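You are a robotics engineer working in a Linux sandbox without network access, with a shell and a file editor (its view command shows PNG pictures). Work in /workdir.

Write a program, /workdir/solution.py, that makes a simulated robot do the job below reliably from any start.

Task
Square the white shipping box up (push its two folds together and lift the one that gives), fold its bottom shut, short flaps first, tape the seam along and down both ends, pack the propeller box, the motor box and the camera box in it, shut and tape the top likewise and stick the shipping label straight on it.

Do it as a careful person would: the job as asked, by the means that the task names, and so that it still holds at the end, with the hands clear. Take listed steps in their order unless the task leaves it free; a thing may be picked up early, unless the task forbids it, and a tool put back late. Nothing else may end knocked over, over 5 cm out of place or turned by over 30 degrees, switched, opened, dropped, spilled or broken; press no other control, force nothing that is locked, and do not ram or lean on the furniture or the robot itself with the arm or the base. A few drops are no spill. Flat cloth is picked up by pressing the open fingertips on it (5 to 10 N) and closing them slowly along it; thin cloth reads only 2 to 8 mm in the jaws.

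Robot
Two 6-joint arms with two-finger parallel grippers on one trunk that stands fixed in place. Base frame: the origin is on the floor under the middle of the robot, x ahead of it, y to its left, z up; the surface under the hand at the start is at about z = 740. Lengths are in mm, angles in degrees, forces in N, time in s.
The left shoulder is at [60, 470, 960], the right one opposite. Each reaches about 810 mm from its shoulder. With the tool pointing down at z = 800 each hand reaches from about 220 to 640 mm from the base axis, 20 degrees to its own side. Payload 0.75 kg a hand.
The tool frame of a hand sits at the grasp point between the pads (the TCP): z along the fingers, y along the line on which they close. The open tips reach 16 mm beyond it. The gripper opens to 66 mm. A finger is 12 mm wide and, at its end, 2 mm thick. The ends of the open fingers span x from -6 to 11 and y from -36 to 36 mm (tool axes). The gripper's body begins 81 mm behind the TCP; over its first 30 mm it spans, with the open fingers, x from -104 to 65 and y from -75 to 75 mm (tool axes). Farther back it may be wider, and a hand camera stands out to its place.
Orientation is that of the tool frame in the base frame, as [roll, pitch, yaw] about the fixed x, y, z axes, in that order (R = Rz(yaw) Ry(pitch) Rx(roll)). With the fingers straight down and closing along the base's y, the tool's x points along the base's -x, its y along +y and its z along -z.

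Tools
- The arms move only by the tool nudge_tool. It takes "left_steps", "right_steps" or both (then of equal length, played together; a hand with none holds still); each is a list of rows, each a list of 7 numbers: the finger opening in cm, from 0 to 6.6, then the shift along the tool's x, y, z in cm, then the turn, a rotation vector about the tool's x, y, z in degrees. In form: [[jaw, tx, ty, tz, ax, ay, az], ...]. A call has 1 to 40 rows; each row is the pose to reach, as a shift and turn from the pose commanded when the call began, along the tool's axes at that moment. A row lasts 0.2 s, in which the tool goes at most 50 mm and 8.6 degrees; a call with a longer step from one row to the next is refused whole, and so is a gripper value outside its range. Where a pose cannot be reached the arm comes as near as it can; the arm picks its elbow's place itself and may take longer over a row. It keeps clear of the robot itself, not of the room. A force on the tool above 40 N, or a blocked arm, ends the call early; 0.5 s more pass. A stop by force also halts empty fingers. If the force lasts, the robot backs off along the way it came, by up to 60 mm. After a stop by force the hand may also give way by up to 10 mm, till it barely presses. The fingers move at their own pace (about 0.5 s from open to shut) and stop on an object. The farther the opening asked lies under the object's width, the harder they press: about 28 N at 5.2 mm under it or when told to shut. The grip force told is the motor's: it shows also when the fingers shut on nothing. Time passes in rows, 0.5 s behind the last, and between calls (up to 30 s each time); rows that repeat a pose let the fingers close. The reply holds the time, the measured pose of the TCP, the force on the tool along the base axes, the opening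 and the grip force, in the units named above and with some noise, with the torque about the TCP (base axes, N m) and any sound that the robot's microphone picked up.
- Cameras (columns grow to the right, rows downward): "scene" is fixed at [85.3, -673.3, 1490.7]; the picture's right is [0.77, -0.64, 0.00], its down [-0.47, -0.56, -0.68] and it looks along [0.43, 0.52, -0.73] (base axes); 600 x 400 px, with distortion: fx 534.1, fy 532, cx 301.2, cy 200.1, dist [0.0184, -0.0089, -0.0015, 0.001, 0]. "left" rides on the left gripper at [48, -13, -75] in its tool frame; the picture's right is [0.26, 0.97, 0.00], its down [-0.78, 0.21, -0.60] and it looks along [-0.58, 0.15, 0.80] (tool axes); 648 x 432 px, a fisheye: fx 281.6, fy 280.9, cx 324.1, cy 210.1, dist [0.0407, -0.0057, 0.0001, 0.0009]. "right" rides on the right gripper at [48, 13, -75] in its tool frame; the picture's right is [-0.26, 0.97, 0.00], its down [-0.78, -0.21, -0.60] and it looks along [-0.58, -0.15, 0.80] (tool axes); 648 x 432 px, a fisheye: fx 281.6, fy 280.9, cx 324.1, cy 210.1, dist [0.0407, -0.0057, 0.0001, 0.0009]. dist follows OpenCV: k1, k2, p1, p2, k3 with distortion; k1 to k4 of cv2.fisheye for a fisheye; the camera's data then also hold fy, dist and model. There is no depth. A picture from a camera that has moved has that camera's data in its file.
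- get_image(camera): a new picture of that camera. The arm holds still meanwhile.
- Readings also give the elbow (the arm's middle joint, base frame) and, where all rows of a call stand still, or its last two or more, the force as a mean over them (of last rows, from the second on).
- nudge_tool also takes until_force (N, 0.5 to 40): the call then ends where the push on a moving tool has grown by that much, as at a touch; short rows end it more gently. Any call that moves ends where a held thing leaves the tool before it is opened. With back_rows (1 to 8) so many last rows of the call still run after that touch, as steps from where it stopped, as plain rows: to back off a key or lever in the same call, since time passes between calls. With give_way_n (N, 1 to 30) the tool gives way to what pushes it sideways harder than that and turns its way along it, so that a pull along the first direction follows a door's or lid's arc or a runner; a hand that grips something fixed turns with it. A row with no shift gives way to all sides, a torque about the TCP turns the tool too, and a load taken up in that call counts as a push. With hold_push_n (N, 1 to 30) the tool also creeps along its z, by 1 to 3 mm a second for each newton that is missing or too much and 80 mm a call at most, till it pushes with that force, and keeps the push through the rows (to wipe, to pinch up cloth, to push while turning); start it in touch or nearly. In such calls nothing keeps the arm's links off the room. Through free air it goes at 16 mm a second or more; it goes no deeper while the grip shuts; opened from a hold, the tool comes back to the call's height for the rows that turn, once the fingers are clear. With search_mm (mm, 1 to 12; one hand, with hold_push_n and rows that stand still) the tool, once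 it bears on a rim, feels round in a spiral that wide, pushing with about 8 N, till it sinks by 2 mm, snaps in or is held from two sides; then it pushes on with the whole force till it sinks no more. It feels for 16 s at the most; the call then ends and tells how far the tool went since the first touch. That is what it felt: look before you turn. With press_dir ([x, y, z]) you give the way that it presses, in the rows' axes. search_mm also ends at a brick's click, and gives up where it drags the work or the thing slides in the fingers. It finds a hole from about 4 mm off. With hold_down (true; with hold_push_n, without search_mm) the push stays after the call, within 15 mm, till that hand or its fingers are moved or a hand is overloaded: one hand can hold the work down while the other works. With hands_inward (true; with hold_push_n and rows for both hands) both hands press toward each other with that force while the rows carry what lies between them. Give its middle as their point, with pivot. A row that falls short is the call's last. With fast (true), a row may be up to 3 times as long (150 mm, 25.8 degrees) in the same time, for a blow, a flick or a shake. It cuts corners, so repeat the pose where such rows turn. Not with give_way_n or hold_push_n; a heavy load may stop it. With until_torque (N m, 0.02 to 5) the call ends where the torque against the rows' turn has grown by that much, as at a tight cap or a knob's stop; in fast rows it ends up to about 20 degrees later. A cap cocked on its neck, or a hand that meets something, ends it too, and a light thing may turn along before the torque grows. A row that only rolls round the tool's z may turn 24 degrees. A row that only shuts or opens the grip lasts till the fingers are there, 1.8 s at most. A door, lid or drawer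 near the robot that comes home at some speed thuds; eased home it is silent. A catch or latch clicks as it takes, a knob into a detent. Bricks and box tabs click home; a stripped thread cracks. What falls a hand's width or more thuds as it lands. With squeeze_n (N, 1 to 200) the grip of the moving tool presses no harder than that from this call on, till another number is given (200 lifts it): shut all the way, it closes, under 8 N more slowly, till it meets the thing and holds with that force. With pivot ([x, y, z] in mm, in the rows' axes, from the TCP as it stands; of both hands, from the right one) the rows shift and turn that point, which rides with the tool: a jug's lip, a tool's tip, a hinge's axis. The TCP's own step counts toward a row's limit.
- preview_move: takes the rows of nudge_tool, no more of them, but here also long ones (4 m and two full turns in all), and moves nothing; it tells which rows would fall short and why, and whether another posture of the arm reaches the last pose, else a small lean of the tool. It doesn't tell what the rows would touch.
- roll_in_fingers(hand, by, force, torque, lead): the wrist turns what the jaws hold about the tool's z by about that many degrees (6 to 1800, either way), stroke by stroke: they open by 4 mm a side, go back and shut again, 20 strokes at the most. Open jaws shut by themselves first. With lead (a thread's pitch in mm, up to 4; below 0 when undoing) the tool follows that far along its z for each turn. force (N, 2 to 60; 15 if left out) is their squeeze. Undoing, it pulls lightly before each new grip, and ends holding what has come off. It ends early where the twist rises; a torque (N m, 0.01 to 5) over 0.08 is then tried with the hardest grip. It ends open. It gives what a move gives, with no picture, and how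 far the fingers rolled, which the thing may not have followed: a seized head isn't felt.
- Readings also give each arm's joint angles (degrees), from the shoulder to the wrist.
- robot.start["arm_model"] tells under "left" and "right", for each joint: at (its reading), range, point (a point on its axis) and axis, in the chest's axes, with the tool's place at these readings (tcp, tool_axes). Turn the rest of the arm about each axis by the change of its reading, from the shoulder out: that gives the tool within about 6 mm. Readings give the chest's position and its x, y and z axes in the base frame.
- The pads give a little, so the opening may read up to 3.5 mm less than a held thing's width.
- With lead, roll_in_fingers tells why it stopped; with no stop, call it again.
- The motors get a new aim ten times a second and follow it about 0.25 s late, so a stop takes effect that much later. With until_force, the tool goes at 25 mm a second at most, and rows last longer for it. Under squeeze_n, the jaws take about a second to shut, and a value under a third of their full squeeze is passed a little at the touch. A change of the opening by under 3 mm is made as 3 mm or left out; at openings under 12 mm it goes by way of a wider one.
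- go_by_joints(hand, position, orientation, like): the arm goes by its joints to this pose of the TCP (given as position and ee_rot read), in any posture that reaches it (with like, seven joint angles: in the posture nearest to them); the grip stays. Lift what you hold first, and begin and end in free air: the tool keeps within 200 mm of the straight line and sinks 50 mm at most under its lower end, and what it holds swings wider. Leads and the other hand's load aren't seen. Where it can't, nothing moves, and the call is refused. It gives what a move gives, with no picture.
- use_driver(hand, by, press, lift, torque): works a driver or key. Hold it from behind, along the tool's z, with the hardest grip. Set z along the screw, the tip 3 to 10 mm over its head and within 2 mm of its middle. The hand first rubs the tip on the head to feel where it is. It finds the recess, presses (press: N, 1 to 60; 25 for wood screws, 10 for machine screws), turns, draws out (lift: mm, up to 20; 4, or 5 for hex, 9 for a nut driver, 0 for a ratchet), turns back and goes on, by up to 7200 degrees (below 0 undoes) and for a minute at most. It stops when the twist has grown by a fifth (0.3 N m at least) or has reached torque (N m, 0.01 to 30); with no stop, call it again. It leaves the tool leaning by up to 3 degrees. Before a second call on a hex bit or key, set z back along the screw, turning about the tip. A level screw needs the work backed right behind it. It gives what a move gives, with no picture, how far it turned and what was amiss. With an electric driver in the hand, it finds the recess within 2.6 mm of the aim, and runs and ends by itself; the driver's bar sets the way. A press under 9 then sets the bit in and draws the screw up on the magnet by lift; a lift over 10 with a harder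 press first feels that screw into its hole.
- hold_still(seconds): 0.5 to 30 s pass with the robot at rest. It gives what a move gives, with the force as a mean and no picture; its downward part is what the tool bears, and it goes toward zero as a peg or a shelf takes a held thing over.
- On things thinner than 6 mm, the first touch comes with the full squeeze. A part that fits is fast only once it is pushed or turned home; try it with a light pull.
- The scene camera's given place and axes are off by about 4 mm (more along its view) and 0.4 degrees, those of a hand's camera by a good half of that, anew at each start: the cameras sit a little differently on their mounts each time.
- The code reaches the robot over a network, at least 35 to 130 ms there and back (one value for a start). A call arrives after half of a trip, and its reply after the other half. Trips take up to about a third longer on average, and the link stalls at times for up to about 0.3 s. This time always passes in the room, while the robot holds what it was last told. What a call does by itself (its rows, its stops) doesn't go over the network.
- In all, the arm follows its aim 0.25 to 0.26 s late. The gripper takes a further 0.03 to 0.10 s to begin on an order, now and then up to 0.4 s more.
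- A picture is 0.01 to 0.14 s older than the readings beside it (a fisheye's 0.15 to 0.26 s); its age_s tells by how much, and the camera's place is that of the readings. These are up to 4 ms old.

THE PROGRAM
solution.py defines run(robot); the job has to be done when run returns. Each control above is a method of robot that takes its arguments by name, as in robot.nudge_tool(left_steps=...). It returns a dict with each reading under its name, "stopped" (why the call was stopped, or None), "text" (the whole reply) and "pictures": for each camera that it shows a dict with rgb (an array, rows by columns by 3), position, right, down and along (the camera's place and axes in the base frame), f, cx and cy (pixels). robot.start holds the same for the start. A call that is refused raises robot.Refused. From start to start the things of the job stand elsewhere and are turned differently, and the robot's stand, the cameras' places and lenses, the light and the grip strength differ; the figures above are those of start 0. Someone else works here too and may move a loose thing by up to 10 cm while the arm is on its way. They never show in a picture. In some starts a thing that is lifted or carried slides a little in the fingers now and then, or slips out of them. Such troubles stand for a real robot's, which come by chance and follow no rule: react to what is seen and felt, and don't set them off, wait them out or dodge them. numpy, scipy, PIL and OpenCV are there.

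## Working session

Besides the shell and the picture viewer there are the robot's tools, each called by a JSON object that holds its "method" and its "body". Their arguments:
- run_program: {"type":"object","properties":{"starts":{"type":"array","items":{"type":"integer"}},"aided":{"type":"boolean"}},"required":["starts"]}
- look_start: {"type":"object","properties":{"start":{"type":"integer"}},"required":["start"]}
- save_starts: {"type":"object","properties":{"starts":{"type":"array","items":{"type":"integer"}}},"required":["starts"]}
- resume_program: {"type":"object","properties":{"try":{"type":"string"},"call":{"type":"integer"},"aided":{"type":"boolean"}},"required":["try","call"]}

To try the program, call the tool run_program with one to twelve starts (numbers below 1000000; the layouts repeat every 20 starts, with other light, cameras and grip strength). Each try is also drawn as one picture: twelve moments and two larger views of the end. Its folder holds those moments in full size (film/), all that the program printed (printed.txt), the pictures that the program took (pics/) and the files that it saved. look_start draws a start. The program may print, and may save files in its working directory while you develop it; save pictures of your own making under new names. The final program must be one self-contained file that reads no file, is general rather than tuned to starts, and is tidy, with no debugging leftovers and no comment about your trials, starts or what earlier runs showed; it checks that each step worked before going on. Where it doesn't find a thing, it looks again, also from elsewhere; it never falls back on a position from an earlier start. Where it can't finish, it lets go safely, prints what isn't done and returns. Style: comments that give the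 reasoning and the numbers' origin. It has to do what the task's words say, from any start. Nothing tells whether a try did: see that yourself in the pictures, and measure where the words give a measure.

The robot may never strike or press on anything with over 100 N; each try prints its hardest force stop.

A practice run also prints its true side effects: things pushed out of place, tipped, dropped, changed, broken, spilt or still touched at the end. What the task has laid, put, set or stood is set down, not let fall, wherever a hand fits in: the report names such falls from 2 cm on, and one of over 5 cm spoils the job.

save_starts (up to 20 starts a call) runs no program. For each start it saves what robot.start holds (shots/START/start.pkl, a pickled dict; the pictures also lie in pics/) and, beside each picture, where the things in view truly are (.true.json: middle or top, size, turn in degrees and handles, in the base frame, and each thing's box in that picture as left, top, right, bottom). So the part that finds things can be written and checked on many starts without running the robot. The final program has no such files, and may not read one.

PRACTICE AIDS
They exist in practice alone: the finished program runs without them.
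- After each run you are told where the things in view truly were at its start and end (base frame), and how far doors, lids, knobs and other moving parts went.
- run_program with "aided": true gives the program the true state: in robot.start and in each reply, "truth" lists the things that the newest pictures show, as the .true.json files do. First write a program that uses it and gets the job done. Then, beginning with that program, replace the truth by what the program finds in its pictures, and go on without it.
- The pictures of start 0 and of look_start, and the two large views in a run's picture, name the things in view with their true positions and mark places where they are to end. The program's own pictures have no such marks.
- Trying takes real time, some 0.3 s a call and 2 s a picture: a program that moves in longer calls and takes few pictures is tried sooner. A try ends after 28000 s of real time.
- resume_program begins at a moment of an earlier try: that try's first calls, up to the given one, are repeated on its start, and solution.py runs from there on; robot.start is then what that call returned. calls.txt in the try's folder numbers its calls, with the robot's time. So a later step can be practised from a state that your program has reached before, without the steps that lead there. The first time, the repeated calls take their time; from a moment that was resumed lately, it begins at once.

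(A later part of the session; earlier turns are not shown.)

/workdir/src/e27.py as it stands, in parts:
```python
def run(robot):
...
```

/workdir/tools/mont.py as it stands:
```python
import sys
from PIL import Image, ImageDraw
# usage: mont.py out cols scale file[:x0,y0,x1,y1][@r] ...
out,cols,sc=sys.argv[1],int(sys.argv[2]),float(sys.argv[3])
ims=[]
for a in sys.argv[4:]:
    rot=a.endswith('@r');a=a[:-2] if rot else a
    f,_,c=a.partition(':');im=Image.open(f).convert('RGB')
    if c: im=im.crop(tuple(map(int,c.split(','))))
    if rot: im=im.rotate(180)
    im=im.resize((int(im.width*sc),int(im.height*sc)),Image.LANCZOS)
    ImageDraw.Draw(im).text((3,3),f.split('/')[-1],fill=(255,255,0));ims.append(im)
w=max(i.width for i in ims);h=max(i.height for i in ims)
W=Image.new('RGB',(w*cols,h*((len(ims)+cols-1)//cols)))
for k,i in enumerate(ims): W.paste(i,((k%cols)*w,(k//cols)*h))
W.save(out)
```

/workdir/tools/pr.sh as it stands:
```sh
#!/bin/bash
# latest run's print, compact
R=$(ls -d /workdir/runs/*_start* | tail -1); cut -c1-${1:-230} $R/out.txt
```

```bash
cd /workdir; tools/pr.sh 170; cat > tools/crop.sh <<'E'
#!/bin/bash
# crop.sh cam cols scale crop slice -> v/a.png from the latest run
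R=$(ls -d /workdir/runs/*_start* | tail -1); python3 - <<P
import glob,os,subprocess
f=sorted(glob.glob('$R/pics/*_$1.png'),key=lambda f:int(os.path.basename(f).split('_')[0]))
subprocess.run(['python3','/workdir/tools/mont.py','/workdir/v/a.png','$2','$3']+[x+':$4' for x in ${5:-f}])
P
E
chmod +x tools/crop.sh; tools/crop.sh scene 5 1.6 190,120,390,340 "f[-20::2]"
```

```text
190 press grip [   0.9 -130.4  -55.4] roller [   4.7 -131.2  -54.6] turn [-0.2  1.2  0.1] box [334.0, -71.0, 911.0] -42.0 [90, 90, 90, 90]
193 up grip [   1.5 -129.8   -3. ] roller [   5.6 -128.6   -1.6] turn [-0.2  1.3 -0.4] box [334.0, -71.0, 911.0] -42.0 [90, 90, 90, 90]
196 corner 30 grip [   1.6 -122.1   11.2] roller [   5.3 -122.9   11.4] turn [-0.2  1.1  0.2] box [334.0, -71.0, 911.0] -42.0 [90, 90, 90, 90]
call 197 STOP  ['heard: rip']
199 corner 60 grip [  -0.5 -117.6   14.4] roller [   1.5 -118.    14.3] turn [-0.1  0.5 -0. ] box [334.0, -71.0, 911.0] -42.0 [90, 90, 90, 90]
202 corner 90 grip [   0.  -103.6   16.8] roller [   2.6 -103.7   17.4] turn [-0.1  0.8 -0. ] box [334.0, -71.0, 911.0] -42.0 [90, 90, 90, 90]
call 203 STOP  ['heard: rip, rip']
205 top grip [ -2.8 -47.2  16.4] roller [  1.5 -48.1  17.3] turn [-0.2  1.3  0.3] box [334.0, -71.0, 911.0] -42.0 [90, 90, 90, 90]
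MARK 205 top
call 209 STOP  ['heard: rip, rip, rip, rip']
211 end of top grip [ -1.4 102.8  16. ] roller [  1.3 101.9  17. ] turn [-0.2  0.8  0.4] box [335.0, -70.0, 911.0] -42.0 [90, 90, 90, 90]
MARK 211 end
214 beyond grip [ -2.6 170.3  10.7] roller [ -1.  172.5   8.6] turn [-0.1  0.6 -0.8] box [335.0, -70.0, 911.0] -42.0 [90, 90, 90, 90]
217 lower grip [ -2.6 159.9 -41.3] roller [ -0.9 159.7 -43. ] turn [-0.1  0.6 -0.3] box [335.0, -70.0, 911.0] -42.0 [90, 90, 90, 90]
220 near wall grip [ -2.  136.2 -62.8] roller [ -0.1 136.3 -64.2] turn [-0.1  0.7 -0.5] box [335.0, -70.0, 911.0] -42.0 [90, 90, 90, 90]
MARK 220 near
223 wall grip [  0.2 126.5 -62.9] roller [  3.2 127.2 -66.5] turn [-0.2  1.1 -1. ] box [335.0, -70.0, 911.0] -42.0 [90, 90, 90, 90]
226 cut 65 grip [ -0.9 131.3 -61.5] roller [ -0.7 131.7 -63.1] turn [-0.   0.2 -0.6] box [335.0, -70.0, 911.0] -42.0 [90, 90, 90, 90]
229 cut 50 grip [ -1.5 131.6 -60.4] roller [  1.1 133.2 -62.5] turn [-0.1  0.8 -0.9] box [335.0, -70.0, 911.0] -42.0 [90, 90, 90, 90]
232 cut 35 grip [ -0.7 133.4 -59.9] roller [  2.9 135.3 -60.8] turn [-0.2  1.1 -0.8] box [335.0, -70.0, 911.0] -42.0 [90, 90, 90, 90]
call 233 STOP  ['heard: snap']
235 away grip [ -1.8 170.2 -42.9] roller [  0.3 172.2 -44.6] turn [-0.1  0.7 -0.8] box [335.0, -70.0, 911.0] -42.0 [90, 90, 90, 90]
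```

View /workdir/v/a.png

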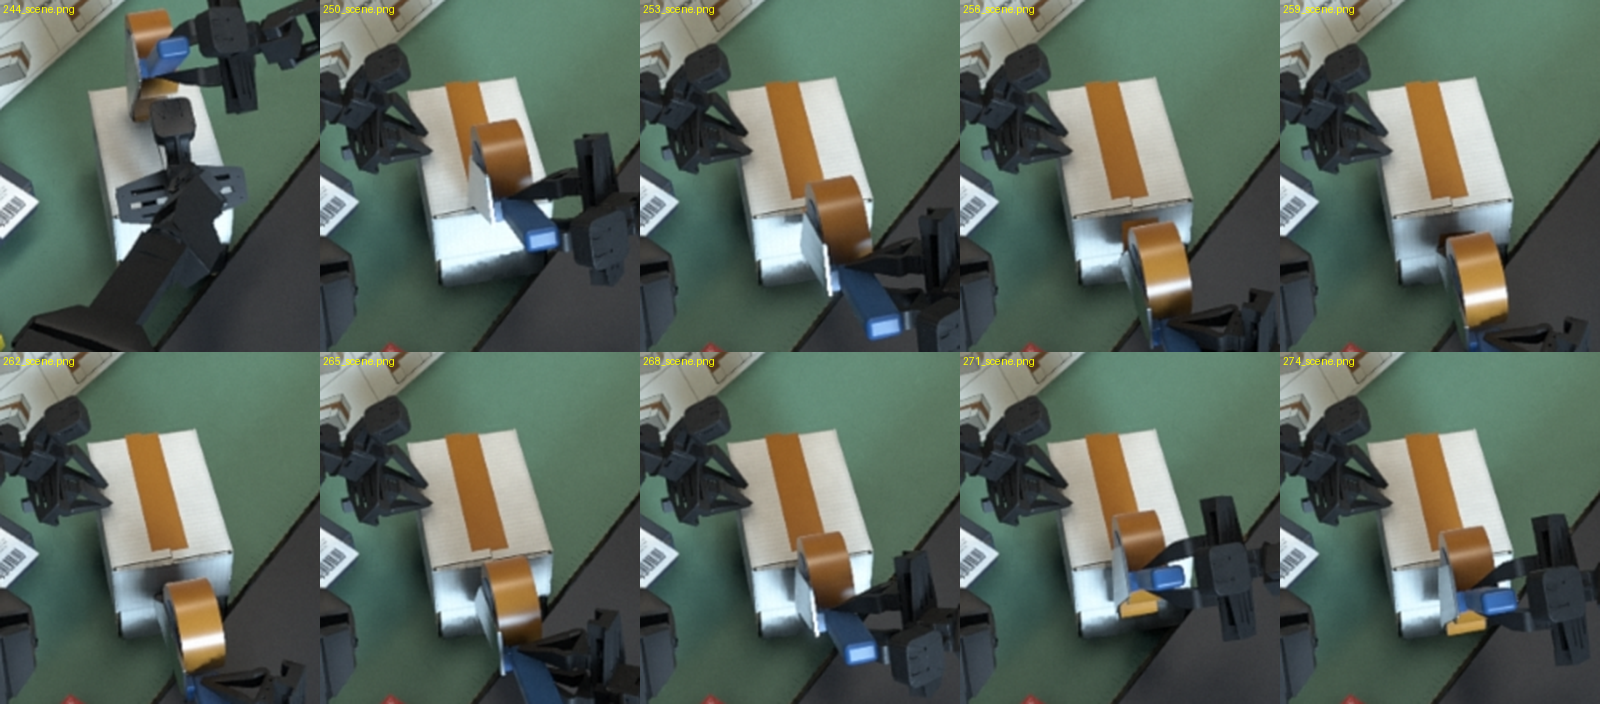

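```bash
cd /workdir && ls src tools runs | head -120
```

```text
runs:
002_start1
003_start0
004_start10
004_start13
005_start10
006_start10
007_start10
008_start10
009_start10
010_start10
011_start10
012_start10
013_start10
014_start10
015_start10
016_start10
017_start10
018_start10
019_start10
020_start10
020_start3
021_start10
022_start10
023_start10
024_start10
025_start10
026_start10
027_start10
028_start10
029_start10
030_start10
031_start10
032_start10
033_start10
034_start10
035_start10
036_start10
037_start10
038_start10
039_start10
040_start10
041_start10
042_start10

src:
acts0.py
bot.py
cal_known.py
dev0.py
dev1.py
dev2.py
e1.py
e10.py
e11.py
e12.py
e13.py
e14.py
e15.py
e16.py
e17.py
e18.py
e19.py
e2.py
e20.py
e21.py
e22.py
e23.py
e24.py
e25.py
e26.py
e27.py
e3.py
e4.py
e5.py
e6.py
e7.py
e8.py
e9.py
geo.py
gun0.py
plan.py
tapex.py

tools:
an1.py
an2.py
an3.py
an4.py
an5.py
an6.py
an7.py
an8.py
an9.py
common.py
crop.sh
dry.py
fr1.py
fr2.py
fr3.py
fr4.py
last.sh
mont.py
plot.py
pr.sh
reach.py
tab.py
```

```bash
cd /workdir && cat src/geo.py src/bot.py
```

```text
import time
import cv2
import numpy as np
from scipy.optimize import least_squares
from scipy.spatial.transform import Rotation

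X, Y, Z = np.eye(3)
HANDS = ("left", "right")
TABLE = 740.0


def vec(*v):
    return np.array(v, float)


def unit(v):
    v = np.asarray(v, float)
    return v / np.linalg.norm(v)


def rot(axis, deg):
    return cv2.Rodrigues(unit(axis) * np.radians(deg))[0]


def rotv(v):
    """Rotation matrix of a rotation vector in degrees."""
    return cv2.Rodrigues(np.radians(np.asarray(v, float)))[0]


def logr(R):
    return Rotation.from_matrix(R).as_rotvec(degrees=True)


def pose(p=(0, 0, 0), R=None):
    T = np.eye(4)
    T[:3, 3] = p
    if R is not None:
        T[:3, :3] = R
    return T


def inv(T):
    return pose(-T[:3, :3].T @ T[:3, 3], T[:3, :3].T)


def apply(T, pts):
    return np.asarray(pts, float) @ T[:3, :3].T + T[:3, 3]


def axes_zx(z, x):
    z = unit(z)
    x = unit(np.asarray(x, float) - z * np.dot(x, z))
    return np.column_stack([x, np.cross(z, x), z])


def blend(A, B, s):
    return pose(A[:3, 3] + s * (B[:3, 3] - A[:3, 3]),
                A[:3, :3] @ rotv(s * logr(A[:3, :3].T @ B[:3, :3])))


def gap(A, B):
    """Distance (mm) and angle (degrees) between two poses."""
    return (np.linalg.norm(A[:3, 3] - B[:3, 3]),
            np.linalg.norm(logr(A[:3, :3].T @ B[:3, :3])))


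def shifted(T, d):
    return pose(T[:3, 3] + np.asarray(d, float), T[:3, :3])


def wrap(a, period=360.0):
    return (a + period / 2) % period - period / 2


# Link lengths as they follow from robot.start["arm_model"]; the left arm is the right one's mirror.
SHOULDER = {"left": vec(60, 470, 960), "right": vec(60, -470, 960)}
MIRROR = {"left": vec(-1, 1, 1, -1, 1, -1), "right": np.ones(6)}
UPPER, FORE, HAND = vec(59.55, 0, 300), 300.0, 199.7
# The joints' ranges less a reserve for sag, friction and zero errors; elbow and wrist stay clear of being straight.
Q_MIN, Q_MAX = vec(-120, -95, 22, -168, 10, -168), vec(120, 68, 168, 168, 121, 168)


def ry(deg):
    c, s = np.cos(np.radians(deg)), np.sin(np.radians(deg))
    return np.array([[c, 0, s], [0, 1, 0], [-s, 0, c]])


def rz(deg):
    c, s = np.cos(np.radians(deg)), np.sin(np.radians(deg))
    return np.array([[c, -s, 0], [s, c, 0], [0, 0, 1]])


def chain(hand, q):
    """Tool pose, and a point on and the direction of each joint's axis."""
    R1 = rz(q[0])
    R2 = R1 @ ry(q[1])
    R3 = R2 @ ry(q[2])
    R4 = R3 @ rz(q[3])
    R6 = R4 @ ry(q[4]) @ rz(q[5])
    s = SHOULDER[hand]
    e = s + R2 @ UPPER
    w = e + R3[:, 2] * FORE
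    return (pose(w + R6[:, 2] * HAND, R6), np.array([s, s, e, w, w, w]),
            np.array([Z, R1[:, 1], R1[:, 1], R3[:, 2], R4[:, 1], R6[:, 2]]))


def fk(hand, q):
    return chain(hand, q)[0]


def ik(hand, T, flipped=False):
    """Elbow-up joint angles for a tool pose. The wrist bends one way only, so no path crosses its singularity."""
    w = T[:3, 3] - T[:3, 2] * HAND - SHOULDER[hand]
    q1 = np.degrees(np.arctan2(w[1], w[0]))
    d, a = np.linalg.norm(w), np.linalg.norm(UPPER)
    bend = np.arccos(np.clip((d * d - a * a - FORE ** 2) / (2 * a * FORE), -1, 1))
    lean = np.arctan2(np.hypot(w[0], w[1]), w[2]) - np.arctan2(FORE * np.sin(bend), a + FORE * np.cos(bend))
    off = np.arctan2(UPPER[0], UPPER[2])
    q2, q3 = np.degrees(lean - off), np.degrees(bend + off)
    W = (rz(q1) @ ry(q2 + q3)).T @ T[:3, :3]
    sign = -1 if flipped else 1
    q4 = np.degrees(np.arctan2(sign * W[1, 2], sign * W[0, 2]))
    q5 = sign * np.degrees(np.arccos(np.clip(W[2, 2], -1, 1)))
    V = (rz(q4) @ ry(q5)).T @ W
    return vec(q1, q2, q3, q4, q5, np.degrees(np.arctan2(V[1, 0], V[0, 0])))


def project(cam, pose_cam, pts):
    """Pixels of base-frame points; NaN for those that the lens does not show."""
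    p = apply(inv(pose_cam), np.atleast_2d(pts))
    k = cam["dist"]
    if cam["model"] == "fisheye":
        r = np.maximum(np.hypot(p[:, 0], p[:, 1]), 1e-9)
        t = np.arctan2(r, p[:, 2])
        t2 = t * t
        s = t * (1 + t2 * (k[0] + t2 * (k[1] + t2 * (k[2] + t2 * k[3])))) / r
        x, y = p[:, 0] * s, p[:, 1] * s
    else:
        z = np.maximum(p[:, 2], 1.0)
        a, b = np.clip(p[:, 0] / z, -1.5, 1.5), np.clip(p[:, 1] / z, -1.5, 1.5)
        r2 = a * a + b * b
        s = 1 + r2 * (k[0] + r2 * (k[1] + r2 * k[4]))
        x = a * s + 2 * k[2] * a * b + k[3] * (r2 + 2 * a * a)
        y = b * s + k[2] * (r2 + 2 * b * b) + 2 * k[3] * a * b
    return np.column_stack([cam["f"] * x + cam["cx"], cam["fy"] * y + cam["cy"]])


def rays(cam, pose_cam, px):
    px = np.asarray(px, float).reshape(-1, 1, 2)
    K = np.array([[cam["f"], 0, cam["cx"]], [0, cam["fy"], cam["cy"]], [0, 0, 1]])
    undistort = cv2.fisheye.undistortPoints if cam["model"] == "fisheye" else cv2.undistortPoints
    n = undistort(px, K, np.asarray(cam["dist"], float)).reshape(-1, 2)
    d = np.column_stack([n, np.ones(len(n))])
    return d / np.linalg.norm(d, axis=1, keepdims=True) @ pose_cam[:3, :3].T


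def told_pose(cam):
    R = np.column_stack([cam["right"], cam["down"], cam["along"]])
    u, _, vt = np.linalg.svd(R)
    return pose(cam["position"], u @ vt)




# A joint comes to rest short of its command: by its friction in the way it last turned, and by
# what its soft drive yields to a torque. Both were measured on the arms (degrees; degrees per N m).
FRICTION = vec(0.15, 0.5, 0.42, 0.19, 0.26, 0.2)
FRICTION_PER_NM = vec(0, 0.088, 0, 0, 0, 0)
YIELD_PER_NM = vec(0.3, 0.205, 0.085, 0.54, 0.25, 1.1)


def joint_torques(points, axes, at, force, last=5):
    """Torques (N m) that a force at a point puts on the joints up to `last`."""
    torques = np.einsum("ij,ij->i", np.cross(at - points, force), axes) / 1000
    torques[last + 1:] = 0
    return torques


class Arm:
    """One arm. Poses are true ones: the readings corrected by the joints' zero errors and the base's shift."""

    def __init__(self, hand):
        self.hand = hand
        self.zero, self.base = np.zeros(6), np.zeros(3)
        self.q = self.cmd = self.goal = None
        self.way, self.trim, self.push = np.zeros(6), np.zeros(6), np.zeros(3)
        self.load, self.tip = None, np.zeros(3)
        self.jaw = 66.0

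    def read(self, reply):
        h = self.hand
        self.told = pose(reply[h + "_position"], Rotation.from_euler("xyz", reply[h + "_ee_rot"], degrees=True).as_matrix())
        self.q = ik(h, self.told, flipped=reply[h + "_joint angles"][5] < 0)
        self.opening = reply[h + "_finger_gap"]

    def pose_at(self, q):
        return shifted(fk(self.hand, q + self.zero), self.base)

    def joints_at(self, T):
        return ik(self.hand, shifted(T, -self.base)) - self.zero

    @property
    def pose(self):
        return self.pose_at(self.q)

    def command(self, q, before, push):
        """The pose to command so that the joints come from `before` to q, pressing with `push` there."""
        self.way = np.where(np.abs(q - before) > 0.03, np.sign(q - before), self.way)
        T, points, axes = chain(self.hand, q)
        torque = sum(joint_torques(points, axes, at, -9.81 * kg * Z, last) for at, kg, last in (
            ((points[1] + points[2]) / 2, 0.8, 1), ((points[2] + points[3]) / 2, 0.7, 2),
            (apply(T, [-12, 0, -110]), 0.9, 5)))
        torque -= joint_torques(points, axes, apply(T, self.tip), push)
        if self.load:
            torque += joint_torques(points, axes, apply(T, self.load[1]), -9.81 * self.load[0] * Z)
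        friction = FRICTION + FRICTION_PER_NM * np.abs(torque)
        return fk(self.hand, q + self.way * friction - YIELD_PER_NM * torque + self.trim)


def subdivide(starts, paths, step, turn):
    """Cuts the hands' paths alike into pieces of at most `step` mm and `turn` degrees."""
    before, rows = dict(starts), {h: [] for h in paths}
    for k in range(len(next(iter(paths.values())))):
        n = max(int(np.ceil(max(np.array(gap(before[h], paths[h][k])) / [step, turn]) - 1e-6)) for h in paths) or 1
        for h in paths:
            rows[h] += [blend(before[h], paths[h][k], (i + 1) / n) for i in range(n)]
            before[h] = paths[h][k]
    return rows


class Bot:
    def __init__(self, robot):
        self.robot = robot
        self.left, self.right = Arm("left"), Arm("right")
        self.arms = {"left": self.left, "right": self.right}
        self.read(robot.start)

    def read(self, reply):
        self.reply = reply
        for arm in self.arms.values():
            arm.read(reply)

    def take_over(self, *hands):
        """Rows count from the commanded pose, which no reading tells: command one that holds the arm where it is."""
        for h in hands:
            arm = self.arms[h]
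            arm.way, arm.trim, arm.push = np.zeros(6), np.zeros(6), np.zeros(3)
            arm.cmd = arm.command(arm.q, arm.q, arm.push)
            try:
                self.read(self.robot.go_by_joints(
                    hand=h, position=arm.cmd[:3, 3].tolist(), like=np.insert(arm.q * MIRROR[h], 2, 0).tolist(),
                    orientation=Rotation.from_matrix(arm.cmd[:3, :3]).as_euler("xyz", degrees=True).tolist()))
            except self.robot.Refused as why:
                print("could not take the", h, "arm over:", why)
            arm.goal = arm.pose

    def send(self, commands, wait=1, **options):
        """Plays commanded poses. False if the robot stopped on the way."""
        rows = subdivide({h: self.arms[h].cmd for h in commands}, commands, 49, 8.5)
        rows = {h: r + r[-1:] * wait for h, r in rows.items()}
        for first in range(0, len(next(iter(rows.values()))), 40):
            steps = {}
            for h in rows:
                arm = self.arms[h]
                shifts = [inv(arm.cmd) @ T for T in rows[h][first:first + 40]]
                steps[h + "_steps"] = [[arm.jaw / 10, *(D[:3, 3] / 10).tolist(), *logr(D[:3, :3]).tolist()] for D in shifts]
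                arm.cmd = rows[h][first:first + 40][-1]
            self.read(self.robot.nudge_tool(**steps, **options))
            if self.reply["stopped"]:
                self.take_over(*rows)
                return False
        return True

    def follow(self, joint_rows, push=None, keep_trim=False, **options):
        """Takes the arms through rows of joint angles; `push` is reached within the first three rows."""
        commands = {}
        for h, rows in joint_rows.items():
            arm, wanted = self.arms[h], np.asarray((push or {}).get(h, np.zeros(3)), float)
            if not keep_trim:
                arm.trim = np.zeros(6)
            before, commands[h] = arm.q, []
            for k, q in enumerate(rows):
                share = min(1.0, (k + 1) / min(3, len(rows)))
                commands[h].append(arm.command(q, before, arm.push + share * (wanted - arm.push)))
                before = np.where(np.abs(q - before) > 0.03, q, before)
            arm.goal, arm.push = arm.pose_at(rows[-1]), wanted
        return self.send(commands, **options)

    def move(self, left=None, right=None, step=25, turn=6, **options):
        """Moves the hands on straight lines through one pose each, or lists of as many poses."""
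        paths = {h: p if isinstance(p, list) else [p] for h, p in zip(HANDS, (left, right)) if p is not None}
        rows = subdivide({h: self.arms[h].goal for h in paths}, paths, step, turn)
        return self.follow({h: [self.arms[h].joints_at(T) for T in rows[h]] for h in rows}, **options)

    def settle(self, *hands, tolerance=1.0, tries=5):
        """In free air: trims the command until the hands are where they were sent."""
        for _ in range(tries):
            commands = {}
            for h in hands:
                arm = self.arms[h]
                far, turned = gap(arm.pose, arm.goal)
                if far > tolerance or turned > 0.7 * tolerance:
                    q = arm.joints_at(arm.goal)
                    short = q - arm.q
                    arm.trim = arm.trim + np.where(short * arm.way > 0, 0.9, 0.4) * short * (np.abs(short) > 0.03)
                    commands[h] = [arm.command(q, arm.q, arm.push)]
            if not commands:
                break
            self.send(commands, wait=0)

    def grip(self, left=None, right=None, **options):
        """Sets the jaws' openings (mm) with the hands still."""
        commands = {}
        for h, opening in zip(HANDS, (left, right)):
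            if opening is not None:
                self.arms[h].jaw = opening
                commands[h] = [self.arms[h].cmd]
        self.send(commands, wait=2, **options)
```

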